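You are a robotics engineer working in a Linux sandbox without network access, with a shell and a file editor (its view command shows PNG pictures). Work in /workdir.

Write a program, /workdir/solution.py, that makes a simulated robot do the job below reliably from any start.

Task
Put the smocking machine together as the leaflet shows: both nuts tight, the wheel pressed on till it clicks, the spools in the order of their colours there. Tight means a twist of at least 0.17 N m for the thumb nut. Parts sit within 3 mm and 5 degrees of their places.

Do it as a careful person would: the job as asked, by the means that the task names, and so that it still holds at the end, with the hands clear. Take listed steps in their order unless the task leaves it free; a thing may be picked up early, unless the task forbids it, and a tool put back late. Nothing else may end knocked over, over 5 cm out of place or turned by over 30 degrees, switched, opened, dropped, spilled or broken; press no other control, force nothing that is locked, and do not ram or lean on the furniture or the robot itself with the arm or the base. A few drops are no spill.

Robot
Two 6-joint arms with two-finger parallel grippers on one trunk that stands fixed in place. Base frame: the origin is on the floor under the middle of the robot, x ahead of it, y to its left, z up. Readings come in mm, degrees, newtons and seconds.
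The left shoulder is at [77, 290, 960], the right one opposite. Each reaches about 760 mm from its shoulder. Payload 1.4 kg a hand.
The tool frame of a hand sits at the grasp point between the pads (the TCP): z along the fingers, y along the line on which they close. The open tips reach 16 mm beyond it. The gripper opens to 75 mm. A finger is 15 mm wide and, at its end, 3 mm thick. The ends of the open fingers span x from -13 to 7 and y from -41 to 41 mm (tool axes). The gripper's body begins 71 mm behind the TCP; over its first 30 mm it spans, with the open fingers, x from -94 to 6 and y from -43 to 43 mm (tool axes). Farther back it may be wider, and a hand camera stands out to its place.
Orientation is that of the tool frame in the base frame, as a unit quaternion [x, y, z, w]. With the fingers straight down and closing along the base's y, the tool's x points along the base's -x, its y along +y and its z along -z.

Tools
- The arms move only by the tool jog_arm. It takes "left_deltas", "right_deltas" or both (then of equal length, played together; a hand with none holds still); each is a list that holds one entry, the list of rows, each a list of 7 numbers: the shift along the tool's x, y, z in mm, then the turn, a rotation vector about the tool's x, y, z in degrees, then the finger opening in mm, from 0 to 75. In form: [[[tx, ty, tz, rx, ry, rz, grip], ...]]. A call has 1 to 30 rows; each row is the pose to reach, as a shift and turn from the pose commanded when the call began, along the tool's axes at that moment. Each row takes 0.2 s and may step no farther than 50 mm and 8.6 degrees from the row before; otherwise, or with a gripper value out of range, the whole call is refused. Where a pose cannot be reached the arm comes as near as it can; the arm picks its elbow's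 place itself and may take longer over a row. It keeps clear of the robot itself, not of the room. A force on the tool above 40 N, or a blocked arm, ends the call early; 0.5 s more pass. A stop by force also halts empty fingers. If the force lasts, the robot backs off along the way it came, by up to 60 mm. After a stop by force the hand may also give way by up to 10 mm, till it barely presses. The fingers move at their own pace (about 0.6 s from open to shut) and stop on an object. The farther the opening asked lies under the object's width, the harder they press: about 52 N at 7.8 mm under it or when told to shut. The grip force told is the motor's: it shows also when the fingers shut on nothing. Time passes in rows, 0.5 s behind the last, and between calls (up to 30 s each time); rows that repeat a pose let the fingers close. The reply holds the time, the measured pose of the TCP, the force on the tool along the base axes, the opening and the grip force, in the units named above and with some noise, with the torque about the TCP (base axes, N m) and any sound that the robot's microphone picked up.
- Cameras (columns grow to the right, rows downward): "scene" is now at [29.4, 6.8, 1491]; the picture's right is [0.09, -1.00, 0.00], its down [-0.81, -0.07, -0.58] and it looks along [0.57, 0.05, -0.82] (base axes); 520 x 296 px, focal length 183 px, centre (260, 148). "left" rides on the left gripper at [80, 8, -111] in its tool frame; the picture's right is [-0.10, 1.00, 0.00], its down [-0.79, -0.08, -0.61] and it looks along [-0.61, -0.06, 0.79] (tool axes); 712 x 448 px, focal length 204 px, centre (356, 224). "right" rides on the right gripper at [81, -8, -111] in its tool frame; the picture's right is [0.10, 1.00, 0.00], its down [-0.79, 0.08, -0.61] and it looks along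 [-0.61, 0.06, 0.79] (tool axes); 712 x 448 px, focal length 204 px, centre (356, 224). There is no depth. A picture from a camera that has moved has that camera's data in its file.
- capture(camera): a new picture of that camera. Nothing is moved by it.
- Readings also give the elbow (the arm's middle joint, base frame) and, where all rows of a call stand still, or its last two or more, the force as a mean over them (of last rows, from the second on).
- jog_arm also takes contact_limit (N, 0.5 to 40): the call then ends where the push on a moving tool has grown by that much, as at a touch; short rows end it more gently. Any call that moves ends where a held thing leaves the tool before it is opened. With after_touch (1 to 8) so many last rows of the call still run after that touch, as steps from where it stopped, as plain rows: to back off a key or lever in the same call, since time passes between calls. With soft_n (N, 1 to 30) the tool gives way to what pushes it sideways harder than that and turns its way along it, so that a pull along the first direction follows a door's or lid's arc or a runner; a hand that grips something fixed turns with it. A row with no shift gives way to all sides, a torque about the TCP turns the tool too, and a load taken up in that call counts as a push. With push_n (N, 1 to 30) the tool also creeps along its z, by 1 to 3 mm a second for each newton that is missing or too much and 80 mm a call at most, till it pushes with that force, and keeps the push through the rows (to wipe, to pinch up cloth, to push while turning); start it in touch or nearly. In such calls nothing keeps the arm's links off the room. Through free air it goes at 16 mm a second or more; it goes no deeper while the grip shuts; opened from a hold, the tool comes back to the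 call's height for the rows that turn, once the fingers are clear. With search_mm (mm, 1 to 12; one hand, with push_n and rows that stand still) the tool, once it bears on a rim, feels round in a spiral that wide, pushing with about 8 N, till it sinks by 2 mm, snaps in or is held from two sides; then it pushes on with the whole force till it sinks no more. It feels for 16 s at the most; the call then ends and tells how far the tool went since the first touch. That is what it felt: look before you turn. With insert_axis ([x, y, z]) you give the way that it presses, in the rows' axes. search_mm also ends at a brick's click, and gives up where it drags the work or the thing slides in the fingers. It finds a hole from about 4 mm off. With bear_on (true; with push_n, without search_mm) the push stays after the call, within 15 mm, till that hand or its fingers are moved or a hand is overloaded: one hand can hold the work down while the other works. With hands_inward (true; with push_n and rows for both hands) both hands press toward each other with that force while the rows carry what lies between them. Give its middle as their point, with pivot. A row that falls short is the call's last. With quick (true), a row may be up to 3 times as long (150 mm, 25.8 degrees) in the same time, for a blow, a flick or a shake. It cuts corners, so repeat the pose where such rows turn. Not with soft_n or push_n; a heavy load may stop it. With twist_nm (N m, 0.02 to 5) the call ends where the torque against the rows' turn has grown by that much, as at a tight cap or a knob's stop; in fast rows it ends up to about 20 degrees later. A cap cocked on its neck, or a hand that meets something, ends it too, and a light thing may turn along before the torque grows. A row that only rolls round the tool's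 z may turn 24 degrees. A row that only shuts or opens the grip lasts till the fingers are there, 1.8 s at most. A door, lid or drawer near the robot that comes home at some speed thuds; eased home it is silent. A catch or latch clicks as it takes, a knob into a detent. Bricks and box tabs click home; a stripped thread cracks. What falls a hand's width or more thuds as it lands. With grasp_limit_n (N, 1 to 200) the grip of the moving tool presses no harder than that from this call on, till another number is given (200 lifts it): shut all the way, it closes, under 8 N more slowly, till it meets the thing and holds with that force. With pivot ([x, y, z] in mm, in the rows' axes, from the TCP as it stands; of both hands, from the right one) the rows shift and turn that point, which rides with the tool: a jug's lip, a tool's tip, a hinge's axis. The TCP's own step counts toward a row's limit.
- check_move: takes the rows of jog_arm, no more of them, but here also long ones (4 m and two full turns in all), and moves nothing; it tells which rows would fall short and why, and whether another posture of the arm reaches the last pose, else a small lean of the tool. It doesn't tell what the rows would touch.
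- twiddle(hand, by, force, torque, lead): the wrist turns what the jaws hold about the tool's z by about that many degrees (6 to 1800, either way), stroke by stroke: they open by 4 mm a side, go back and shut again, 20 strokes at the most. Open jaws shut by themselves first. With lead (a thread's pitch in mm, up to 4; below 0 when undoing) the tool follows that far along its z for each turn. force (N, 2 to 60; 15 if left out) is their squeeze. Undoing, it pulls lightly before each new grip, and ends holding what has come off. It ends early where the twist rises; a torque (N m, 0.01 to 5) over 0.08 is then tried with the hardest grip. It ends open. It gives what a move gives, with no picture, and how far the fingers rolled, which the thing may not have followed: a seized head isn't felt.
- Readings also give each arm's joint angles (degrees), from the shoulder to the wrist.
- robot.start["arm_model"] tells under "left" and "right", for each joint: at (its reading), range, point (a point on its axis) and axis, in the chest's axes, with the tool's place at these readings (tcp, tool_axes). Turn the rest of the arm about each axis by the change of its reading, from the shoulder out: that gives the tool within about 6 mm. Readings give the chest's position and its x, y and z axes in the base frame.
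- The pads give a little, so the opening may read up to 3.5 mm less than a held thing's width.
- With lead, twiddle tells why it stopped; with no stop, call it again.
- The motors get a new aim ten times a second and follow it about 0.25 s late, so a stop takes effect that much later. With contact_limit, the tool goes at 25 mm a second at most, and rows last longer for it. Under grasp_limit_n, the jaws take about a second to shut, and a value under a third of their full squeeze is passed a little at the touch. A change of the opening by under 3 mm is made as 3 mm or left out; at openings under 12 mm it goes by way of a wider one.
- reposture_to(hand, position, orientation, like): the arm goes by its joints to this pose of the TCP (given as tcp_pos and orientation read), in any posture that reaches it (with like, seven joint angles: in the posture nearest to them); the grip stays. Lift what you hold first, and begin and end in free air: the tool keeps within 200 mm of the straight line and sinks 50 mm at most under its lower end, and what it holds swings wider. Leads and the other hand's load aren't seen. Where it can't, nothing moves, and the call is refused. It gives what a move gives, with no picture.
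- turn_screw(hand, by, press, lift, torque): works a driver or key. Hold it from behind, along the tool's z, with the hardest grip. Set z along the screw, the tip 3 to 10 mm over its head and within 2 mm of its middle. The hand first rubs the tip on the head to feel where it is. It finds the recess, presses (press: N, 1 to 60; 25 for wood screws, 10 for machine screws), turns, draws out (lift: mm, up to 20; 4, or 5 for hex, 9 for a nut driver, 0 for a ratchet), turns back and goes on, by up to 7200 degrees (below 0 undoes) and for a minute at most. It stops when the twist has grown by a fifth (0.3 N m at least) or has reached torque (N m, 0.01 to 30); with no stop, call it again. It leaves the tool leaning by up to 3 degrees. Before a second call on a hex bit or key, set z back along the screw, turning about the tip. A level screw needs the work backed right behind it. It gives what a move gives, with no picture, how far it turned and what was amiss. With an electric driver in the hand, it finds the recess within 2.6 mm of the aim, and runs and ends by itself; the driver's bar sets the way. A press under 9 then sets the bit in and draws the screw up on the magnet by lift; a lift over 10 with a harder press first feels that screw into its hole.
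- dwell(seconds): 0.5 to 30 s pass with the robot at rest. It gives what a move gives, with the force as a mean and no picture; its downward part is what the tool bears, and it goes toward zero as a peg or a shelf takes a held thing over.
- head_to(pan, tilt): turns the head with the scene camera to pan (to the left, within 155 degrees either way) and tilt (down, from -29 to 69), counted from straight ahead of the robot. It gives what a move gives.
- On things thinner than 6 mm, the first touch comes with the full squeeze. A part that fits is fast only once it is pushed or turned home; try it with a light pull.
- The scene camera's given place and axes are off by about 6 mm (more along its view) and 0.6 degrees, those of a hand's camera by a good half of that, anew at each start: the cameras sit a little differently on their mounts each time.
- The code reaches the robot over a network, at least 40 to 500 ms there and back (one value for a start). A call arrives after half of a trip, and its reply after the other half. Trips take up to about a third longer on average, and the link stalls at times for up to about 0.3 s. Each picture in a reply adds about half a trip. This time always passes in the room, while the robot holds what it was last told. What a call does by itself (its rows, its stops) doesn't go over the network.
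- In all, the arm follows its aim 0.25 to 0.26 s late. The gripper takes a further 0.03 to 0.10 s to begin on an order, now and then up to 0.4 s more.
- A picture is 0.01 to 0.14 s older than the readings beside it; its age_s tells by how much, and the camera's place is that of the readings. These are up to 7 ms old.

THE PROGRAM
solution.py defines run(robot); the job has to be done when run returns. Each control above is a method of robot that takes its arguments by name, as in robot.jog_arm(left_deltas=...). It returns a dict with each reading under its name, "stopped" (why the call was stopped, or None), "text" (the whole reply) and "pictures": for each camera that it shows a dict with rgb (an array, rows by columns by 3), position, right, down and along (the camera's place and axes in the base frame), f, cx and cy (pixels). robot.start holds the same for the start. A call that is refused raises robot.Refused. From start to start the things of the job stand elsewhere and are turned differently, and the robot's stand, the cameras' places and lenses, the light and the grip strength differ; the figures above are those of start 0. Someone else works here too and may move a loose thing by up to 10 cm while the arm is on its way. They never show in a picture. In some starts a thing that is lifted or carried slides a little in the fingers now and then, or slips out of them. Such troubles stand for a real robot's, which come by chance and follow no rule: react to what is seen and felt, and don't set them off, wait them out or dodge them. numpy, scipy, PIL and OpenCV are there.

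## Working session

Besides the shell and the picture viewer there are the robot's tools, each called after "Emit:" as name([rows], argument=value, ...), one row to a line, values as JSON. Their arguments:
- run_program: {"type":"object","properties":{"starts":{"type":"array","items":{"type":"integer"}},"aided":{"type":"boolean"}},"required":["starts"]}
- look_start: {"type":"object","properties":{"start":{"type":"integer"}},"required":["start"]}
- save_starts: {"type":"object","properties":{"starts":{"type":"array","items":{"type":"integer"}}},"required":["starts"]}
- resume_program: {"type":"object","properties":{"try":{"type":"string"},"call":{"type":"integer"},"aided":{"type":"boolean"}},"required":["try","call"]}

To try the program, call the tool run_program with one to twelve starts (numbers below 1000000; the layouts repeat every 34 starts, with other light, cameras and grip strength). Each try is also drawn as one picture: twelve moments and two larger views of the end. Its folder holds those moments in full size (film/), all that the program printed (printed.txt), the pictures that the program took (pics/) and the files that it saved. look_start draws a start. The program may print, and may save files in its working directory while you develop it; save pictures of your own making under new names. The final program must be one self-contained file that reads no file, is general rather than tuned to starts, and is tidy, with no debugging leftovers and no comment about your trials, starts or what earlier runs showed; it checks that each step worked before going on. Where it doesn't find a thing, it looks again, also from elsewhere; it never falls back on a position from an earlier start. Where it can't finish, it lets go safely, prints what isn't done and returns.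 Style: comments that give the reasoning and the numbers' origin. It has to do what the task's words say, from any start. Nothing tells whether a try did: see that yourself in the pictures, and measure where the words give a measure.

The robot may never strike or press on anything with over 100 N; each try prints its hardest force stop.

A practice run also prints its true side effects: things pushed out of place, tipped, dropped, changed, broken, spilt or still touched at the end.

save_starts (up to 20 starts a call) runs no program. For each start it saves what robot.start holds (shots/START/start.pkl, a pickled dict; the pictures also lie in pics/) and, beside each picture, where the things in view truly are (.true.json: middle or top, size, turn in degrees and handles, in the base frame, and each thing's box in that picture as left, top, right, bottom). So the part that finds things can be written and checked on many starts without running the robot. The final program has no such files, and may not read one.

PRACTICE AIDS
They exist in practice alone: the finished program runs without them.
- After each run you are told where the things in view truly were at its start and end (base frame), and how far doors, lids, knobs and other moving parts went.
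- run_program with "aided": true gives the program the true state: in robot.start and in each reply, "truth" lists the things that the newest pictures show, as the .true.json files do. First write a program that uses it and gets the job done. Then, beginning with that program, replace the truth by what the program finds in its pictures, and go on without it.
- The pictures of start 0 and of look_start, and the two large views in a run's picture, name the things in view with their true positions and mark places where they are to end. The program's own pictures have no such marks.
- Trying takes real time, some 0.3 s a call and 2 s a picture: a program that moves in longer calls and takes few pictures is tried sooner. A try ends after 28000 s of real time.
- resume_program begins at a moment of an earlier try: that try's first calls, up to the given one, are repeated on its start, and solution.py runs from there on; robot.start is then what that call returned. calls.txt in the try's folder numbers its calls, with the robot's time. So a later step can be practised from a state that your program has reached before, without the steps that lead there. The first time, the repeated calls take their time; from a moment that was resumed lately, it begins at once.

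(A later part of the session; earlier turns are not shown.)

```bash
cd /workdir; cat src/e_view.py src/e_find.py
```

```text
from d_parts import *
# ----------------------------------------------------------------------------
# Pictures, and fitting shapes to their edges
# ----------------------------------------------------------------------------

DIRECTIONS = 12  # bins of edge direction in the maps for coarse searches


def sample(image, uv):
    uv = uv.astype(np.float32)
    return cv2.remap(image, uv[..., 0], uv[..., 1], cv2.INTER_LINEAR, borderMode=cv2.BORDER_REPLICATE)


class View:
    """A picture, its camera's pose (axes: right, down, along) and the (shape, pose) pairs that ride with it."""

    def __init__(self, picture):
        self.rgb = np.asarray(picture["rgb"], np.uint8)
        axes = np.array([picture["right"], picture["down"], picture["along"]], float).T
        self.told = pose(picture["position"], Rotation.from_matrix(axes).as_matrix())
        self.T = self.told.copy()
        self.f = float(picture["f"])
        self.centre = np.array([picture["cx"], picture["cy"]]) - 0.5  # pixel indices count from a pixel's middle
        self.size = np.array(self.rgb.shape[1::-1])
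        self.riders = []
        # Brightness and two colour differences, the latter weighted up since shading hardly changes them.
        # A lens blurs light, not grey values, so edges are located with the camera's gamma undone. The
        # logarithm makes contrasts count alike in light and shade; the 25 keeps the grain of black areas down.
        rgb = self.rgb.astype(np.float32)
        mix = np.float32([[0.3, 1.2, 0.5], [0.5, -1.2, 0.5], [0.2, 0, -1.0]])
        self.light = cv2.GaussianBlur(110 * (rgb / 110) ** 1.8, (0, 0), 0.6) @ mix
        self.tone = np.log(cv2.GaussianBlur(rgb, (0, 0), 0.6) + 25) @ mix
        self.maps = {}

    def project(self, points, T=None):
        """Pixels and depths of points in the base frame, for the camera at T."""
        local = apply(inv(self.T if T is None else T), points)
        return self.centre + self.f * local[..., :2] / np.maximum(local[..., 2:], 1e-3), local[..., 2]

    def rays(self, uv):
        uv = (np.asarray(uv, float) - self.centre) / self.f
        return unit(np.concatenate([uv, np.ones_like(uv[..., :1])], -1) @ self.T[:3, :3].T)

    def on_level(self, uv, z):
        ray = self.rays(uv)
        return self.T[:3, 3] + ray * (z - self.T[2, 3]) / np.minimum(ray[..., 2:], -1e-3)

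    def inside(self, uv, border=3):
        return ((uv >= border) & (uv <= self.size - 1 - border)).all(-1)

    def hidden(self, points, things):
        """Which points are behind the things, or behind what rides with the camera."""
        hidden = np.zeros(len(points), bool)
        for shape, T in list(things) + [(s, self.T @ T) for s, T in self.riders]:
            rest = np.flatnonzero(~hidden)
            back = inv(T)
            hidden[rest] = shape.hides(apply(back, points[rest]), apply(back, self.T[:3, 3]))
        return hidden

    def edges(self, things, others=()):
        """The visible edge points of things (base frame), their tangents, and their lengths in pixels."""
        parts = []
        for shape, T in things:
            point, tangent, length = shape.edges(apply(inv(T), self.T[:3, 3]))
            parts.append(np.c_[apply(T, point), tangent @ T[:3, :3].T, length])
        rows = np.vstack(parts)
        uv, depth = self.project(rows[:, :3])
        pixels = np.linalg.norm(self.project(rows[:, :3] + rows[:, 3:6] * rows[:, 6:])[0] - uv, axis=1)
        # About one point for every 1.5 pixels of edge is all that the picture can tell apart.
        keep = (depth > 20) & self.inside(uv) & (np.diff(np.floor(np.cumsum(pixels.clip(0, 1.5)) / 1.5), prepend=0) > 0)
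        rows, pixels = rows[keep], pixels[keep].clip(1.5, 4)
        keep = ~self.hidden(rows[:, :3], list(things) + list(others))
        return rows[keep, :3], rows[keep, 3:6], pixels[keep]

    def normals(self, points, tangents):
        uv = self.project(points)[0]
        along = unit(self.project(points + tangents * 0.1)[0] - uv)
        return uv, np.stack([-along[..., 1], along[..., 0]], -1)

    def peaks(self, uv, normal, reach):
        """The picture's steps along each normal: offsets to a fraction of a pixel, and strengths from 0 to 1."""
        offsets = np.arange(-reach - 1, reach + 1.01, 0.5)
        line = uv[:, None] + normal[:, None] * offsets[:, None]
        along = normal[:, None, ::-1] * [1, -1]
        profile = sum(sample(self.light, line + along * k) for k in (-1, 0, 1)) / 3
        step = np.linalg.norm(profile[:, 2:] - profile[:, :-2], axis=2)
        left, mid, right = step[:, :-2], step[:, 1:-1], step[:, 2:]
        top = (mid > left) & (mid >= right)
        offset = offsets[2:-2] + 0.25 * top * (right - left) / np.maximum(2 * mid - left - right, 1e-6)
        contrast = mid / (profile[:, 2:-2, 0] + 10)
        return offset, top * contrast ** 2 / (contrast ** 2 + 0.09 ** 2)

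    def edge_maps(self, blur):
        """For each direction, how near a pixel is to an edge that runs so, less what chance gives there."""
        if blur not in self.maps:
            gx, gy = (cv2.Sobel(self.tone, cv2.CV_32F, *d, scale=1 / 8) for d in ((1, 0), (0, 1)))
            xx, xy, yy = (gx * gx).sum(2), (gx * gy).sum(2), (gy * gy).sum(2)
            across = 0.5 * np.arctan2(2 * xy, xx - yy)
            power = xx + yy
            strength = power / (power + 0.03 ** 2 + 1.5 * cv2.GaussianBlur(power, (0, 0), 2))
            maps = []
            for k in range(DIRECTIONS):
                m = strength * np.maximum(np.cos(2 * (across - k * np.pi / DIRECTIONS)), 0) ** 3
                m = cv2.GaussianBlur(m.astype(np.float32), (0, 0), blur) * np.sqrt(1 + blur ** 2)
                maps.append(m - 0.7 * cv2.GaussianBlur(m, (0, 0), 3 * blur + 2))
            self.maps[blur] = np.array(maps, np.float32)
        return self.maps[blur]

    def match(self, points, tangents, weights, blur):
        """Coarse scores of many sets of edge points (last two axes: point, xyz) at once."""
        uv, normal = self.normals(points, tangents)
        k = np.round(np.arctan2(normal[..., 1], normal[..., 0]) * DIRECTIONS / np.pi).astype(int) % DIRECTIONS
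        at = np.round(uv).clip(0, self.size - 1).astype(int)
        return (self.edge_maps(blur)[k, at[..., 1], at[..., 0]] * self.inside(uv)) @ weights


def edge_equations(view, points, tangents, weights, origin, spread):
    """Normal equations for a small move (mm, and degrees about origin) that lays the points on the picture's
    edges, looked for within about `spread` pixels; and the length of edge that is found already."""
    if len(points) == 0:
        return np.zeros((6, 6)), np.zeros(6), 0.0
    uv, normal = view.normals(points, tangents)
    offset, strength = view.peaks(uv, normal, np.ceil(2.5 * spread))
    fit = strength * np.exp(-0.5 * (offset / spread) ** 2)
    best = fit.argmax(1)[:, None]
    miss, fit = np.take_along_axis(offset, best, 1)[:, 0], np.take_along_axis(fit, best, 1)[:, 0]
    depth = view.project(points)[1][:, None]
    slope = np.c_[view.f * normal, -(normal * (uv - view.centre)).sum(1)] / depth @ view.T[:3, :3].T
    J = np.c_[slope, np.radians(np.cross(points - origin, slope))]
    # Errors along an edge go together over some 8 pixels, and are about half the spread.
    w = fit * weights / 8 / (0.5 * spread) ** 2
    return J.T @ (J * w[:, None]), J.T @ (w * miss), float(fit @ weights)


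def belief(shift, turn, R=None):
    """The information matrix of a pose known to these deviations (mm, degrees) along the axes R."""
    axes = np.kron(np.eye(2), np.eye(3) if R is None else R[:3, :3])
    return axes @ np.diag(np.r_[np.ones(3) * shift, np.ones(3) * turn] ** -2.0) @ axes.T


class Fit:
    """A fitted pose, its information matrix, and how many of the pixels of edge in view were found."""

    def __init__(self, T, information, found, visible):
        self.T, self.information, self.found, self.visible = T, information, found, visible
        self.share = found / max(visible, 1.0)


def fit_thing(views, shape, start, prior, information, others=(), spreads=(3, 2, 1.4, 1, 0.8)):
    """The pose of shape that agrees best with the views and with the prior pose."""
    T = start
    for spread in spreads:
        seen = [(v, *v.edges([(shape, T)], others)) for v in views]
        back = inv(T)
        for _ in range(3):
            move = T @ back
            H, g, found = information.copy(), information @ gap(prior, T), 0.0
            for view, points, tangents, weights in seen:
                h, b, f = edge_equations(view, apply(move, points), tangents @ move[:3, :3].T, weights, T[:3, 3], spread)
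                H, g, found = H + h, g + b, found + f
            T = nudge(T, np.linalg.solve(H, g))
    return Fit(T, H, found, sum(s[3].sum() for s in seen))


def best_fit(fits):
    """The best of several fits of one thing. The first is the likeliest, so another must beat it by a tenth."""
    worth = np.array([fit.found - fit.visible / 3 for fit in fits])
    worth[0] += 0.1 * abs(worth[0])
    return fits[worth.argmax()]


def fit_camera(sights, start, prior, information, others=(), spreads=(4, 2.5, 1.5, 1, 0.8)):
    """The camera pose that agrees best with the prior pose and with sights: (view, things in it) from one place."""
    T = start
    for spread in spreads:
        for view, _ in sights:
            view.T = T
        seen = [(view, *view.edges(things, others)) for view, things in sights]
        for _ in range(3):
            H, g, found = information.copy(), information @ gap(prior, T), 0.0
            for view, points, tangents, weights in seen:
                view.T = T
                h, b, f = edge_equations(view, points, tangents, weights, T[:3, 3], spread)
                H, g, found = H + h, g - b, found + f
            T = nudge(T, np.linalg.solve(H, g))
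    return Fit(T, H, found, sum(s[3].sum() for s in seen))


def distinct(scores, places, apart, count):
    """Indices of the best scores whose places are at least `apart` from each other."""
    scores, chosen = np.array(scores, float), []
    while len(chosen) < count and np.isfinite(scores.max()):
        chosen.append(int(scores.argmax()))
        scores[np.linalg.norm(places - places[chosen[-1]], axis=1) < apart] = -np.inf
    return chosen


def locate_camera(view, things, prior, information, others=()):
    """Like fit_camera, for a prior of any width: turning the camera makes up for most of any error of its pose,
    so turns are tried first, out to three deviations."""
    view.T = prior
    points, tangents, weights = view.edges(things, others)
    if len(points) == 0:
        return Fit(prior, information, 0.0, 0.0)
    eye = prior[:3, 3]
    variance = np.diag(np.linalg.inv(information))
    doubt = np.sqrt(variance[3:].max() + variance[:3].max() * np.degrees(1 / np.median(np.linalg.norm(points - eye, axis=1))) ** 2)
    if doubt < 0.6:
        return fit_camera([(view, things)], prior, prior, information, others, (3, 2, 1.4, 1, 0.8))
    steps = np.arange(-12, 13.0)
    turns = np.array([w for w in itertools.product(steps, repeat=3) if norm(w) <= min(3 * doubt, 12)])
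    some = slice(None, None, len(points) // 300 + 1)
    batches = np.array_split(Rotation.from_rotvec(turns, degrees=True).as_matrix(), len(turns) // 200 + 1)
    scores = np.concatenate([view.match((points[some] - eye) @ R + eye, tangents[some] @ R, weights[some], 3) for R in batches])
    fits = [fit_camera([(view, things)], nudge(prior, np.r_[0, 0, 0, turns[k]]), prior, information, others, (7, 5, 3, 2, 1.4, 1, 0.8))
            for k in distinct(scores, turns, 2.5, 4)]
    return max(fits, key=lambda fit: fit.found)
from e_view import *
# ----------------------------------------------------------------------------
# Finding parts: patches that stand out from the surface under them, then the kind and pose that explain their edges
# ----------------------------------------------------------------------------

TABLE_TOP = np.array([[-228.0, -590.0], [300.0, 650.0]])  # where parts are looked for: the free part of the table


def paint(labels, view, corners, value):
    """Fills the outline of a convex body into a picture of labels."""
    local = apply(inv(view.T), corners)
    front, behind = local[local[:, 2] >= 5], local[local[:, 2] < 5]
    if len(front):  # what lies behind the camera is cut off
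        cuts = [a + (b - a) * (a[2] - 5) / (a[2] - b[2]) for a in front for b in behind]
        local = np.vstack([front] + cuts)
        uv = view.centre + view.f * local[:, :2] / local[:, 2:]
        cv2.fillConvexPoly(labels, cv2.convexHull(np.round(uv).astype(np.int32)), value)


def surfaces(view, world):
    """For each pixel the number of the bare surface that it should show (1 table, 2 mat, ...), else 0."""
    labels = np.zeros(view.size[::-1], np.uint8)
    paint(labels, view, box_corners((*TABLE_TOP[0] + 2, TABLE), (*TABLE_TOP[1], TABLE)), 1)
    floors = world.floors()
    for number, (solid, T) in enumerate(floors, 2):
        lo, hi = solid.corners.min(0), solid.corners.max(0)
        inset = 5.5 if number == 2 else 1.0  # the mat has a wooden rim
        paint(labels, view, apply(T, solid.corners), 0)
        paint(labels, view, apply(T, box_corners((*lo[:2] + inset, hi[2]), (*hi[:2] - inset, hi[2]))), number)
    for shape, T in world.bodies() + [(s, view.T @ T) for s, T in view.riders]:
        for solid in shape.solids:
            if not any(solid is floor for floor, _ in floors):
                paint(labels, view, apply(T, solid.corners), 0)
    kernel = np.ones((5, 5), np.uint8)
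    return np.where(cv2.erode(labels, kernel) == cv2.dilate(labels, kernel), labels, 0)


def oddness(view, world):
    """For each pixel whether it differs from the surface round it: from -1 (no) to 1 (yes), 0 where there is no telling."""
    labels = surfaces(view, world)
    tone, odd = view.tone * np.float32([1, 2, 2]), np.zeros(labels.shape, np.float32)
    for number in np.unique(labels[labels > 0]):
        mine = labels == number
        usual = np.median(tone[mine], axis=0)
        for limit in (0.3, 0.15):  # wood grain and soft shadows stay under 0.15
            weight = (mine * (0.01 + (np.linalg.norm(tone - usual, axis=2) < limit))).astype(np.float32)
            usual = cv2.blur(tone * weight[..., None], (61, 61)) / (cv2.blur(weight, (61, 61))[..., None] + 1e-6)
        odd[mine] = np.clip((np.linalg.norm(tone - usual, axis=2)[mine] - 0.18) / 0.1, -1, 1)
    return odd


def sharpness(view, points):
    """Pixels per mm at these points; 0 outside the picture."""
    uv, depth = view.project(points)
    return view.inside(uv, 6) * (depth > 20) * view.f / np.linalg.norm(points - view.T[:3, 3], axis=-1)


def patches(views, world):
    """Places where the views agree that something lies that is not known, the plainest first."""
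    x, y = np.meshgrid(*[np.arange(lo, hi, 2.0) for lo, hi in TABLE_TOP.T], indexing="ij")
    grid = np.stack([x, y, x], -1)
    grid[..., 2] = world.level(grid) + 4
    bare = world.relief().height(grid, 0) < grid[..., 2]
    total, weights = 0, 0
    for view in views:
        view.odd = oddness(view, world)
        uv = view.project(grid)[0]
        weight = bare * sharpness(view, grid).clip(0, 1.5) ** 3
        total = total + weight * sample(np.maximum(view.odd, 0), uv)
        weights = weights + weight * sample(np.abs(view.odd), uv)
    mean = cv2.GaussianBlur(total, (0, 0), 2.5) / (cv2.GaussianBlur(weights, (0, 0), 2.5) + 0.05)
    mean *= cv2.GaussianBlur(np.float32(bare), (0, 0), 2.5)
    patches.map = mean  # DEV
    peaks = (mean == cv2.dilate(mean, np.ones((5, 5)))) & (mean > 0.4)
    _, _, stats, middles = cv2.connectedComponentsWithStats(np.uint8(mean > 0.5))
    for column, row in middles[1:][stats[1:, cv2.CC_STAT_AREA] > 150]:  # a long part's peak may be far from its middle
        peaks[int(row), int(column)] = True
    return grid[peaks][distinct(mean[peaks], grid[peaks], 11, 30)] if peaks.any() else []


def best_views(views, point, others, count):
    """The views that show the surroundings of a point largest and least hidden."""
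    near = point + box_corners((-9, -9, 0), (9, 9, 10))
    worth = np.array([(sharpness(v, near).clip(0, 1.3) * ~v.hidden(near, others)).mean() for v in views])
    return [views[k] for k in np.argsort(-worth)[:count] if worth[k] > max(0.3, 0.4 * worth.max())]


def close_up(view, spot, radius):
    """What lies round a spot, redrawn at one pixel a mm as if the camera looked straight at it."""
    eye = view.T[:3, 3]
    R = swing(view.T[:3, 2], spot - eye) @ view.T[:3, :3]
    u, v = np.meshgrid(*[np.arange(-radius, radius) + 0.5] * 2)
    uv = view.project(spot + u[..., None] * R[:, 0] + v[..., None] * R[:, 1])[0]
    rgb = cv2.GaussianBlur(view.rgb, (0, 0), 0.35 * view.f / view.project(spot)[1])
    near = View(dict(rgb=sample(rgb, uv), position=eye, right=R[:, 0], down=R[:, 1], along=R[:, 2], f=norm(spot - eye), cx=radius, cy=radius))
    near.riders = [(shape, inv(near.T) @ view.T @ T) for shape, T in view.riders]
    near.odd = sample(view.odd, uv) * view.inside(uv)
    return near


def postures(kind, spot, world):
    """The ways in which a part may lie at a spot, as (pose, leaning). Next to a step it may lean on that, tipped
    over one of its own edges."""
    ways = circle(0 * Z, Z, 1.0, 24)[0]
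    levels = world.level(spot + ways * 24)
    uphill, found = unit((levels - levels.mean()) @ ways), []
    for rest in kind.rests:
        period = 0 if kind.round and abs(rest[2, 2]) > 0.9 else 180 if len(kind.flips) > 1 else 360
        reach = np.linalg.norm((kind.corners @ rest.T)[:, :2], axis=1).max()
        for yaw in np.linspace(0, period, int(np.radians(period) * reach / 4.5) + 1, endpoint=False):
            R = rot(Z, yaw)
            found += [(kind.resting(R @ rest, *spot[:2], level), False) for level in np.unique(levels)]
            for side, lean in itertools.product((R @ X, -R @ X, R @ Y, -R @ Y) if period else [uphill], (14, 30, 44)):
                if side @ uphill > 0.3:
                    found.append((kind.resting(rot(np.cross(side, Z), lean) @ R @ rest, *spot[:2], levels.min()), True))
    return found


def silhouette(view, shape, T):
    mask = np.zeros(view.size[::-1], np.uint8)
    for solid in shape.solids:
        paint(mask, view, apply(T, solid.corners), 1)
    return mask


def best_shift(views, kind, T, reach=16):
    """The score of the level shift of the pose T that agrees best with close-ups, and the shifted pose."""
    shifts = np.zeros(((reach + 1) ** 2, 3))
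    shifts[:, :2], score = np.mgrid[-reach:reach + 1:2, -reach:reach + 1:2].reshape(2, -1).T, 0
    for view in views:
        points, tangents, weights = view.edges([(kind.shape, T)])
        uv, normal = view.normals(points, tangents)
        k = np.round(np.arctan2(normal[:, 1], normal[:, 0]) * DIRECTIONS / np.pi).astype(int) % DIRECTIONS
        moves = view.project(T[:3, 3] + shifts)[0] - view.project(T[:3, 3])[0]
        at = np.round(uv + moves[:, None]).clip(0, view.size - 1).astype(int)
        score = score + (view.edge_maps(1.4)[k, at[..., 1], at[..., 0]] - 0.07) @ weights
        covered = cv2.matchTemplate(np.pad(view.odd, reach), np.float32(silhouette(view, kind.shape, T)), cv2.TM_CCORR)
        score = score + 0.02 * sample(covered, moves[None] + reach)[0]
    return score.max(), shifted(T, shifts[score.argmax()])


def resting_belief(leaning, doubt):
    """What is known of a part's pose before it is looked at: lying flat fixes its height and tilt."""
    return belief((doubt, doubt, 1.5 if leaning else 0.15), (6, 6, 2 * doubt) if leaning else (0.4, 0.4, 2 * doubt))


class Offer:
    """One explanation of a patch. Its score counts the pixels of edge that are found, less a third for each that
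    should be, and a twentieth for each pixel of its area that stands out."""

    def __init__(self, views, kind, T, leaning, others):
        fit = fit_thing(views, kind.shape, T, T, resting_belief(leaning, 4), others, (3, 2, 1.3, 0.9))
        masks = [silhouette(view, kind.shape, fit.T) > 0 for view in views]
        covered = sum(view.odd[mask].sum() for view, mask in zip(views, masks))
        self.kind, self.T, self.leaning, self.share = kind, fit.T, leaning, fit.share
        self.odd = covered / max(sum(mask.sum() for mask in masks), 1)
        self.score = (fit.found - fit.visible / 3 + covered / 20) / len(views) * (0.9 if leaning else 1)

    def rests(self, world, relief):
        """Whether a part can lie so: it touches what is under it, and is not inside anything but a thin peg."""
        cloud = apply(self.T, self.kind.cloud)
        above = cloud[:, 2] - relief.height(cloud, 0)
        if self.leaning:
            return (above < -2).mean() < 0.04 and (cloud[:, 2] - relief.height(cloud, 2))[cloud[:, 2] > cloud[:, 2].min() + 4].min() < 3
        return (above < -2).mean() < 0.08 and np.abs(world.level(self.T[:3, 3] + box_corners((-3, -3, 0), (3, 3, 0))) - cloud[:, 2].min()).min() < 1.5


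def explain(views, world, spot, kinds):
    """What may lie at a spot, the best offer first."""
    others, relief = world.bodies(), world.relief()
    radius = int(max(np.linalg.norm(kind.corners, axis=1).max() for kind in kinds)) + 26
    views = [close_up(view, spot, radius) for view in best_views(views, spot, others, 4)]
    if not views:
        return []
    others = [(shape, T) for shape, T in others if any(norm(apply(T, s.middle) - spot) < s.radius + 120 for s in shape.solids)]
    guesses = [(*best_shift(views[:3], kind, T), kind, leaning) for kind in kinds for T, leaning in postures(kind, spot, world)]
    guesses.sort(key=lambda guess: -guess[0])
    offers = [Offer(views, kind, T, leaning, others) for kind, leaning in itertools.product(kinds, (False, True))
              for score, T, *_ in [g for g in guesses if g[2] is kind and g[3] == leaning][:5] if score > max(0, 0.55 * guesses[0][0])]
    return sorted((offer for offer in offers if offer.rests(world, relief)), key=lambda offer: -offer.score)


def shade(view, points):
    """The logarithm of the red, green and blue at these points; the 8 keeps the grain of dark areas down."""
    return np.log(sample(view.rgb, view.project(points)[0][None])[0] + 8.0)


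def thread_colour(views, world, spool):
    """The colour of a spool's thread. It is taken against the grey mat, since each camera has its own cast."""
    round_it = circle(0 * Z, Z, 1.0, 36)[0]
    normals = np.tile(round_it, (5, 1)) @ spool.T[:3, :3].T
    points = apply(spool.T, np.vstack([round_it * 11.2 + Z * z for z in (-8, -4, 0, 4, 8)]))
    colours = []
    for view in views:
        facing = (normals * unit(view.T[:3, 3] - points)).sum(1) * sharpness(view, points) > 0.25
        seen = points[facing & ~view.hidden(points, world.bodies())]
        mat = view.rgb[surfaces(view, world) == 2] if len(seen) else []
        if len(mat) > 1000:
            colours.append(shade(view, seen) - np.log(np.median(mat, axis=0) + 8))
    return np.median(np.vstack(colours), axis=0) if colours else None


def check_loose(views, world):
    """Marks the loose parts as lost that the views should show well and don't. Returns them."""
    gone = []
    for thing in world.loose():
        others = world.bodies(but=thing)
        near = [view for view in best_views(views, thing.T[:3, 3], others, 3) if sharpness(view, thing.T[:3, 3]) > 0.6]
        if near:
            fit = fit_thing(near, thing.kind.shape, thing.T, thing.T, resting_belief(thing.leaning, 1.5), others, (2, 1.3, 0.9))
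            if fit.visible > 70 and fit.share < 0.5: trace("  weak", thing.kind.name, thing.T[:3, 3], "%.2f %d" % (fit.share, fit.visible))  # DEV
            if fit.visible > 70 and fit.share < 0.3:
                gone.append(thing)
    for thing in gone:
        thing.lost = True
    return gone


def check_holders(views, world):
    """Looks for lost parts in the board's rack, cradle and stand."""
    for kind, T in HOLDERS:
        thing = next((t for t in world.lost() if t.kind is kind), None)
        if thing and all(norm(t.T[:3, 3] - T[:3, 3]) > 15 for t in world.loose()):
            others = world.bodies()
            starts = [T @ pose(Z * slid) for slid in ((0, -6, 6, -12, 12) if kind in ROLLERS else (0,))]
            near = best_views(views, T[:3, 3], others, 4)
            fit = best_fit([fit_thing(near, kind.shape, start, start, belief((1, 1.5, 0.3), 0.5), others) for start in starts])
            trace("holder", kind.name, "%.2f %d" % (fit.share, fit.found), gap(fit.T, T))  # DEV
            if fit.share > 0.5 and fit.found > 100:
                thing.T, thing.lost, thing.leaning = fit.T, False, False


def place_lost(views, world):
    """Gives the lost parts their places, as far as the views show them. A part that is found hides its own patch
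    and edges from the search for the next."""
    def accept(offer):
        mine = [t for t in world.lost() if t.kind is offer.kind]
        if mine and offer.rests(world, world.relief()):
            thing, others = min(mine, key=lambda t: 0 if t.T is None else norm(t.T[:3, 3] - offer.T[:3, 3])), world.bodies()
            thing.T = fit_thing(best_views(views, offer.T[:3, 3], others, 4), thing.kind.shape, offer.T, offer.T,
                                resting_belief(offer.leaning, 1.5), others, (1.5, 1, 0.8)).T
            thing.lost, thing.leaning = False, offer.leaning
            found.append(thing)
            trace("found", thing.kind.name, thing.T[:3, 3], thing.T[2, :3], offer.leaning, "%d %.2f %.2f" % (offer.score, offer.share, offer.odd))  # DEV

    def taken(spot):
        return any(np.linalg.norm((apply(t.T, t.kind.cloud) - spot)[:, :2], axis=1).min() < 5 for t in found)

    check_holders(views, world)
    found = []
    for least_score in (70, 45):  # a part's outline scores 55 or more, shadows and the board's corners under 45
        doubtful = []
        for spot in patches(views, world) if world.lost() else []:
            kinds = [kind for kind in PARTS if any(t.kind is kind for t in world.lost())]
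            for offer in explain(views, world, spot, kinds)[:1] if kinds and not taken(spot) else []:
                if offer.score > 70 and offer.share > 0.6 and offer.odd > 0.5:
                    accept(offer)
                elif offer.score > least_score and offer.share > 0.5 and offer.odd > -0.1:
                    doubtful.append(offer)
        for offer in sorted(doubtful, key=lambda offer: -offer.score):
            accept(offer)
    for thing in found:
        if thing.kind is SPOOL:
            thing.colour = thread_colour(views, world, thing)
```

```bash
cd /workdir; cat src/i_plan.py src/l_nut.py src/m_wheel.py
```

```text
from h_leaflet import *
# ----------------------------------------------------------------------------
# Choosing the arm and the grasp, and the stops on the way where one grasp does not serve both ends
# ----------------------------------------------------------------------------

# From the wrist's pitch joint to the fingertips. A push along this line does not bend the soft wrist.
STIFF_LINE = unit([44, 0, 256])
HOVER = 12.0  # mm over a part from which it is looked at
LEEWAY = 1.5  # mm of the hand's margins that are given up as a last resort
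PICK_ROOM, RELEASE_ROOM = 8.0, 5.0  # mm by which the fingers open past a part's width, at the least


class Station:
    """A pose in which a part is taken or left, and what each way of holding it there costs (inf: can't be done).
    way: the line along which it comes and goes; care: how much a stiff push along that line matters;
    askew: degrees by which the fingers turn the part round the upright as they shut; sides: the arms that may serve it;
    shunned: poses of the tool that have failed there."""

    def __init__(self, kind, T, way=Z * 30, room=PICK_ROOM, care=1.0, leeway=LEEWAY, askew=0, sides=(1, -1), shunned=()):
        self.kind, self.T, self.way, self.room, self.care, self.leeway = kind, T, way, room, care, leeway
        self.sides, self.shunned = sides, shunned
        self.tools = (T @ kind.alike)[:, None] @ kind.grasps  # by likeness of the part and by grasp
        if askew:
            tips = apply(self.tools, [TIP_MIDDLE])[..., 0, :]
            self.tools = pose(R=rot(Z, askew)) @ self.tools
            self.tools[..., :3, 3] += tips - apply(self.tools, [TIP_MIDDLE])[..., 0, :]
        self.costs, self.checked = None, False

    def rate(self, arms, relief):
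        self.costs = np.full((len(arms), *self.tools.shape[:2]), np.inf)
        like, grasp = np.nonzero((self.tools[..., 2, 2] < -0.35) & (np.abs(self.tools[..., 2, 1]) < 0.55))
        tools = self.tools[like, grasp]
        clear = self.clearance(relief, tools, grasp, rough=True) >= -self.leeway
        like, grasp, tools = like[clear], grasp[clear], tools[clear]
        off_line = np.degrees(np.arccos(np.clip(-(tools[:, :3, :3] @ STIFF_LINE) @ unit(self.way), -1, 1)))
        cost = self.kind.costs[grasp] / 2 + self.care * (off_line / 40) ** 2 + 12 * tools[:, 2, 1] ** 2
        for T in self.shunned:  # alike: the fingers close along the same line, within 20 degrees and 20 mm
            cost += 10 * (np.abs(tools[:, :3, 1] @ T[:3, 1]) > 0.94) * (np.linalg.norm(tools[:, :3, 3] - T[:3, 3], axis=1) < 20)
        over = tools.copy()
        over[:, 2, 3] += self.rise(tools) + HOVER
        for costs, arm in zip(self.costs, arms):
            q = arm.joints(np.array([tools, shifted(tools, self.way), over]))
            left = spare(q).min(0)
            # The straighter the elbow, the more the hand scatters toward and away from the shoulder.
            strain = cramp(left) + blindness(q[0], TIP_MIDDLE) + self.care * (np.maximum(70 - q[0, :, 2], 0) / 40) ** 2
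            costs[like, grasp] = np.where((left > 2) & (arm.side in self.sides), cost + strain, np.inf)
        return self

    def rise(self, tools):
        """How far the fingertips have to rise to be level with the part's top."""
        return apply(self.T, self.kind.corners)[:, 2].max() - apply(tools, [TIP_MIDDLE])[..., 0, 2]

    def clearance(self, relief, tools, grasp, **options):
        """The fingers sweep from the part's width out to the opening that lets it in."""
        clearance = np.zeros(len(tools))
        for width in np.unique(self.kind.widths[grasp]):
            for some in np.array_split(np.flatnonzero(self.kind.widths[grasp] == width), len(tools) // 200 + 1):
                clearance[some] = np.min([HAND_CLOUD.clearance(relief, tools[some], width + more, **options)
                                          for more in np.linspace(0, self.room, int(self.room // 9) + 2)], axis=0)
        return clearance

    def check(self, relief):
        """Strikes out what the rough check let through, and marks down what passes narrowly."""
        like, grasp = np.nonzero(np.isfinite(self.costs).any(0))
        tools = self.tools[like, grasp]
        for wider, cost in ((3, 0.7), (1, 1.8)):
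            narrow = self.clearance(relief, tools, grasp, wider=wider) < 0
            like, grasp, tools = like[narrow], grasp[narrow], tools[narrow]
            self.costs[:, like, grasp] += cost
        clearance = self.clearance(relief, tools, grasp)
        self.costs[:, like, grasp] += np.select([clearance >= 0, clearance >= -self.leeway], [0, 13 - 4 * clearance], np.inf)
        self.checked = True
        return self


class Move:
    """One carry: the arm, the grasp's number, the part's pose (of its likenesses) at both ends, and the tool's pose
    in the part's frame and the fingers' least room before they shut."""

    def __init__(self, arms, start, end):
        total = start.costs.min(1) + end.costs.min(1)
        k, self.grasp = np.unravel_index(total.argmin(), total.shape)
        self.arm, self.cost, self.end = arms[k], total.min(), end
        first, last = (s.costs[k, :, self.grasp].argmin() for s in (start, end))
        self.taken, self.left = start.T @ start.kind.alike[first], end.T @ end.kind.alike[last]
        self.approach, self.room = inv(self.taken) @ start.tools[first, self.grasp], start.room


def pick_station(thing, arms, relief):
    """The station at which a loose part is taken. Where no hand can come square to it, one may come askew and wider
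    open; a light part follows the shutting fingers."""
    def station(**options):
        return Station(thing.kind, thing.T, shunned=thing.missed, **options).rate(arms, relief).check(relief)

    square = station()
    if square.costs.min() < 14 or thing.kind.weight > 0.5:
        return square
    others = [station(room=2 * PICK_ROOM, askew=angle) for angle in (-28, 28)] + [station(leeway=2 * LEEWAY)]
    return min([square] + others, key=lambda s: s.costs.min() + 10 * (s is not square))


def free_spots(radius, relief, arms, count):
    """Places on the mat with room all round a part of that radius: the best few for each arm, and for both."""
    x, y = np.meshgrid(np.arange(-170, 110, 10.0), np.arange(-380, 381, 10.0))
    spots = np.c_[x.ravel(), y.ravel(), np.full(x.size, MAT)]
    inside = ((spots[:, :2] > BOARD[0] + radius + 12) & (spots[:, :2] < BOARD[1] - radius - 12)).all(1)
    crowding = sum(relief.height(spots, radius + room) > MAT + 1 for room in (8, 16, 25, 40, 60))
    spots, crowding = spots[inside & (crowding < 5)], crowding[inside & (crowding < 5)]
    # An arm has the widest choice of postures some 380 mm from its shoulder.
    reach = [np.abs(np.linalg.norm((spots - apply(arm.site, shoulder(arm.side)))[:, :2], axis=1) - 380) for arm in arms]
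    return spots[sorted({k for r in reach + [np.max(reach, axis=0)] if len(r) for k in distinct(-r - 30 * crowding, spots, 60, count)})]


def stops(kind, relief, arms, count):
    """Stations at which a part may be put down on the way. It may be let go leaning a little, and drops flat."""
    if kind in ROLLERS:  # on the mat it would roll away
        yield Station(kind, dict(HOLDERS)[kind]).rate(arms, relief)
        return
    for rest in kind.rests:
        footprint = (kind.corners @ rest.T)[:, :2]
        middle = (footprint.min(0) + footprint.max(0)) / 2
        turns = 1 if kind.round and abs(rest[2, 2]) > 0.9 else 12 if len(kind.flips) > 1 else 24
        for spot, k in itertools.product(free_spots(int(np.linalg.norm(footprint - middle, axis=1).max()), relief, arms, count), range(turns)):
            R = rot(Z, 15 * k)
            yield Station(kind, kind.resting(R @ rest, *spot - R @ np.r_[middle, 0]), care=1.5, leeway=0).rate(arms, relief)


def next_move(thing, goal, arms, relief):
    """The first carry of the cheapest series, of three at most, that brings the part to the goal station."""
    start = pick_station(thing, arms, relief)
    goal.rate(arms, relief).check(relief)
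    direct, extra = Move(arms, start, goal), 9.0  # what one more carry costs
    if direct.cost < extra + 3:
        return direct
    between = list(stops(thing.kind, relief, arms, 1))
    while between:
        first, last = (s.costs.min(1).ravel() for s in (start, goal))
        costs = np.array([s.costs.min(1).ravel() for s in between])
        to, onward = (costs + first).min(1) + extra, (costs + last).min(1)
        second = (costs + onward[:, None]).min(0) + extra
        totals = np.array([to + onward, to + (costs + second).min(1)])
        hops, k = np.unravel_index(totals.argmin(), totals.shape)
        if totals.min() >= direct.cost:
            break
        series = [k, (costs + costs[k] + onward[:, None]).min(1).argmin()][:hops + 1]
        if all(between[n].checked for n in series):
            move = Move(arms, start, between[k])
            move.cost = totals.min()
            return move
        for n in series:
            if not between[n].checked:
                between[n].check(relief)
    if not np.isfinite(direct.cost):
        raise Trouble("no grasp brings the %s to its place" % thing.kind.name)
    return direct


def move_aside(start, arms, relief):
    """The cheapest carry from the start station to any free spot, if it can be the usual way up."""
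    for count in (1, 5):
        moves = [Move(arms, start, stop) for stop in stops(start.kind, relief, arms, count)]
        for move in sorted(moves, key=lambda m: m.cost - 4 * start.kind.upright(m.end.T))[:20]:
            move = Move(arms, start, move.end.check(relief))
            if np.isfinite(move.cost):
                return move
    raise Trouble("there is no way to put the %s aside" % start.kind.name)
from k_seat import *
# ----------------------------------------------------------------------------
# Screwing a nut down. The robot's own twiddle turns about the tool's z as it is read, which is degrees off and
# can't be stood upright at far places; so the strokes are made here, about the stud's true axis
# ----------------------------------------------------------------------------

PITCH = 1.0  # mm a turn, as the nut is seen to sink
STROKE, NUT_OPENING = 140, 36.0  # degrees that one call's rows can turn, and 6 mm of room on each side of the nut
TIGHT = 0.23  # N m: a third more than the task's 0.17, for the torque is only reckoned from the motors


class Strokes:
    """An arm, the fingers' tilt, their tips' height over the nut's middle, and the azimuths (clockwise) of a stroke."""

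    def __init__(self, arm, tilt, rise, centres, relief):
        self.arm, self.tilt, self.rise, self.cost = arm, tilt, rise, np.inf
        azimuths = np.arange(180, -181, -5)
        tools = np.array([self.tools(centre, azimuths) for centre in centres])
        q = arm.joints(np.concatenate([tools, shifted(tools[:1], Z * 20)]))
        left = spare(q).min(0)
        for opening in (24, NUT_OPENING + 2):
            left[left > 4] *= HAND_CLOUD.clearance(relief, tools[-1, left > 4], opening) >= 0
        for first, count in itertools.product(range(len(azimuths)), range(7, STROKE // 5 + 2)):
            some = slice(first, first + count)
            if len(left[some]) == count and left[some].min() > 4:
                strain = 0.7 * cramp(left[some].min()) + (max(70 - q[0, some, 2].min(), 0) / 30) ** 2
                cost = 3 * STROKE / (5 * count - 5) + ((tilt - 15) / 25) ** 2 + rise / 2 + strain
                if cost < self.cost:
                    self.cost, self.start, self.end = cost, azimuths[first], azimuths[some][-1]

    def tools(self, centre, azimuths):
        """The more the fingers are tilted, the farther their tips reach past the stud, or the nut would squirt out."""
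        tips = [centre + rot(Z, azimuth) @ (max(self.tilt - 15, 0) / 8, 0, self.rise) for azimuth in azimuths]
        return np.array([pointing(tip, azimuth, self.tilt) @ pose(-TIP_MIDDLE) for tip, azimuth in zip(tips, azimuths)])

    def turn(self, centre, start, end, opening, **options):
        """One call: the fingers shut or open, then the hand swings round the stud, easing in and out."""
        count = min(int(abs(end - start) / 5.4) + 2, 27)
        t = np.arange(1, count + 1) / count
        aims = self.arm.commands(self.arm.joints(self.tools(centre, start + (end - start) * t * t * (3 - 2 * t))))[0]
        self.arm.send([self.arm.aim] + aims + aims[-1:] * 2, opening, **options)

    def make(self, centre, angle, **options):
        """Turns the nut by that angle, bearing on it with 2 N, and comes back open. Returns how sure it is that the
        nut has stood fast: 1 where the twist has reached its limit, 0.5 where the fingers have slipped off, else 0."""
        arm, fast = self.arm, 0
        arm.load = -2.0
        try:
            self.turn(centre, self.start, self.start - angle, 0.0, **options)
        except Trouble as stop:
            trace("  stop", stop, arm.moment)  # DEV
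            fast = 1 if "torque" in str(stop) else 0.5 if "left the tool" in str(stop) else 0
            if not fast:
                raise
        finally:
            arm.load = 0.0
        middle = self.start - angle / 2
        width, azimuth = arm.width, middle + wrap(heading(arm.tool()[:3, 1]) - 90 - middle)
        trace("  stroke", options, fast, "%.2f" % arm.moment[2], width, "%.0f" % azimuth, arm.force)  # DEV
        if "twist_nm" in options:
            arm.send(arm.ease())
        self.turn(centre, azimuth, self.start, NUT_OPENING)
        if fast != 0.5 and not 19.5 < width < 26.5:
            raise Trouble("the fingers did not get hold of the nut on its stud")
        return fast


def plan_strokes(arms, place):
    world = arms[0].world
    centres, relief = [place.thing.T[:3, 3], apply(world.base[1], place.T[:3, 3])], world.relief(but=place.thing)
    best = min((Strokes(arm, tilt, rise, centres, relief) for arm in arms for tilt in range(5, 61, 5) for rise in (-1.0, 0.5)),
               key=lambda strokes: strokes.cost)
    if not np.isfinite(best.cost):
        raise Trouble("no hand has room to turn the %s" % place.name)
    trace("strokes", best.arm.name, best.tilt, best.rise, best.start, best.end, best.cost)  # DEV
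    return best


def tighten(strokes, place):
    """Runs the nut down under a light grip, which slips once it is seated. Then turns it with the hardest grip
    until the twist has twice reached the limit, in short strokes, since pads that slip on it walk off."""
    arm, nut, world, reach = strokes.arm, place.thing, strokes.arm.world, strokes.start - strokes.end

    def measure(expected):
        """The nut's height over its seat, and its middle, as seen."""
        view, home = arm.look(), world.base[1] @ place.T
        start = shifted(home, Z * expected)
        fit = fit_thing([view], NUT.shape, start, start, belief(1, 1), world.bodies(but=nut))
        trace("nut", "%.2f" % fit.share, fit.T[:3, 3] - home[:3, 3], arm.robot.true(NUT, fit.T, True))  # DEV
        if fit.share < 0.4:
            raise Trouble("the %s is not seen on its stud" % place.name)
        nut.T = shifted(home, Z * max(fit.T[2, 3] - home[2, 3], 0))
        return nut.T[2, 3] - home[2, 3], np.r_[(fit.T[:2, 3] + home[:2, 3]) / 2, nut.T[2, 3]]

    def start(centre):
        return strokes.tools(centre, [strokes.start])[0]

    arm.travel(arm.joints(shifted(start(nut.T[:3, 3]), Z * 18)), NUT_OPENING)
    arm.look()
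    arm.slide(start(nut.T[:3, 3]))
    first = height = nut.T[2, 3] - place.T[2, 3]
    angle = run = seated = fast = 0  # degrees of the last stroke, of all, and of the firm ones near the seat
    # Heights are seen to about a millimetre, and two turns more than make up for that.
    while fast < 2 and seated < 720 and run < 16 * 360:
        height, centre = measure(max(height - PITCH * angle / 360, 0))
        arm.settle(start(centre), 1.5)
        if height > 1.0 and PITCH * run / 360 < first + 1:
            angle = reach
            strokes.make(centre, angle, grasp_limit_n=15)
        else:
            angle = min(reach, 40 if fast else 70)
            sign = strokes.make(centre, angle, grasp_limit_n=200, twist_nm=TIGHT)
            fast, seated = fast + sign if sign else 0, seated + angle * (height < 1.8)
        run += angle
    arm.slide(shifted(arm.tool(), Z * 20))
    if height > 1.8:
        raise Trouble("the %s does not come down on its seat" % place.name)
    nut.T = world.base[1] @ place.T
from l_nut import *
# ----------------------------------------------------------------------------
# Pressing the wheel home. That takes up to 25 N, which would shove the machine across the mat, so the other hand
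# bears against the drive roller's far end, in line with the push. If it slips off that, it meets the cheek close by
# ----------------------------------------------------------------------------

TIP_CORNERS = box_corners((TIP_REAR, -2.5, TIP), (TIP_FRONT, 2.5, TIP))  # of the shut fingers
ROLLER_END = np.array([SLOT_X, 94.0, CHEEK_FOOT + CHEEK_SLOT + 3])  # low on it, for the fingers ride up under load


def backing_pose(arm):
    """The tool's pose with a corner of its shut fingers on the drive roller's left end, and that corner. The rest of
    the hand leans well away from the cheek, the wrist gives little, and the camera is high enough to see the board."""
    face, relief, options = apply(arm.world.base[1], ROLLER_END), arm.world.relief(), []
    for azimuth, tilt, roll in itertools.product(range(-110, -39, 10), range(35, 71, 5), range(0, 360, 20)):
        R = pointing(0 * Z, azimuth, tilt)[:3, :3] @ rot(Z, roll)
        corner = TIP_CORNERS[(TIP_CORNERS @ R[1]).argmin()]
        tool = pose(face - R @ corner, R)
        q = arm.joints(np.array([tool, shifted(tool, 20 * Y), shifted(tool, 20 * Y + 30 * Z)]))
        hand = apply(tool, np.vstack(HAND_CLOUD.points(0, rough=True))) - face
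        left, low = spare(q).min(), max(900 - (tool @ arm.mount)[2, 3], 0)
        if left > 8 and (hand[:, 1] > 0.3 * np.minimum(hand[:, 2], 50) - 4)[hand[:, 2] < 70].all():
            cost = (norm(arm.give(q[0], -20 * Y, at=corner)) / 10) ** 2 + (max(25 - left, 0) / 12) ** 2 + (low / 60) ** 2
            options.append((cost, tool, corner))
    for cost, tool, corner in sorted(options, key=lambda option: option[0]):
        if HAND_CLOUD.clearance(relief, shifted(tool, 7 * Y), 0) >= 0:
            trace("backing", cost, tool[:3, 2], tool[:3, 1]); backing_pose.note = cost, tool[:3, 2].round(2)  # DEV
            return tool, corner
    raise Trouble("the %s hand has no room behind the machine's left cheek" % arm.name)


def clicked(*arms):
    return any(sound in arm.heard for arm in arms for sound in ("snap", "click"))


def press_wheel(arm, other):
    """Both hands push toward each other, 4 N harder each time, until the wheel is heard to click."""
    backing, corner = backing_pose(other)
    other.travel(other.joints(shifted(backing, 20 * Y)), 0.0)
    other.look()
    other.slide(shifted(backing, 10 * Y))
    other.settle(shifted(backing, 10 * Y), 2.0, corner)
    other.look()
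    other.steer(backing, corner)
    # Each arm is bent from where it now stands. The far hand also bears down a little, against riding up.
    pushes = {arm: (arm.q.copy(), Y, arm.grasp[:3, 3]), other: (other.q.copy(), -Y - 0.1 * Z, corner)}
    try:
        for force in range(3, 40, 4):
            aims = {a: a.neutral(q) + a.give(q, way * force, at=at) for a, (q, way, at) in pushes.items()}
            jog({a: list(np.linspace(a.aim, aim, 6)[1:]) + [aim] * 2 for a, aim in aims.items()})
            trace("  press", force, arm.force, other.force, apply(other.tool(), corner) - apply(backing, corner), gap(arm.tool(), arm.tool(pushes[arm][0])), arm.heard.strip())  # DEV
            if clicked(arm, other) or max(norm(arm.force), norm(other.force)) > 35:  # the robot stops at 40 N
                break
    except Trouble:
        if not clicked(arm, other):
            raise
    finally:
        rest = {a: a.neutral(a.q) for a in (arm, other)}
        jog({a: list(np.linspace(a.aim, aim, 8)[1:]) + [aim] for a, aim in rest.items()})
        other.slide(shifted(other.tool(), 20 * Y))
    if not clicked(arm, other):
        raise Trouble("the wheel has not clicked")
```

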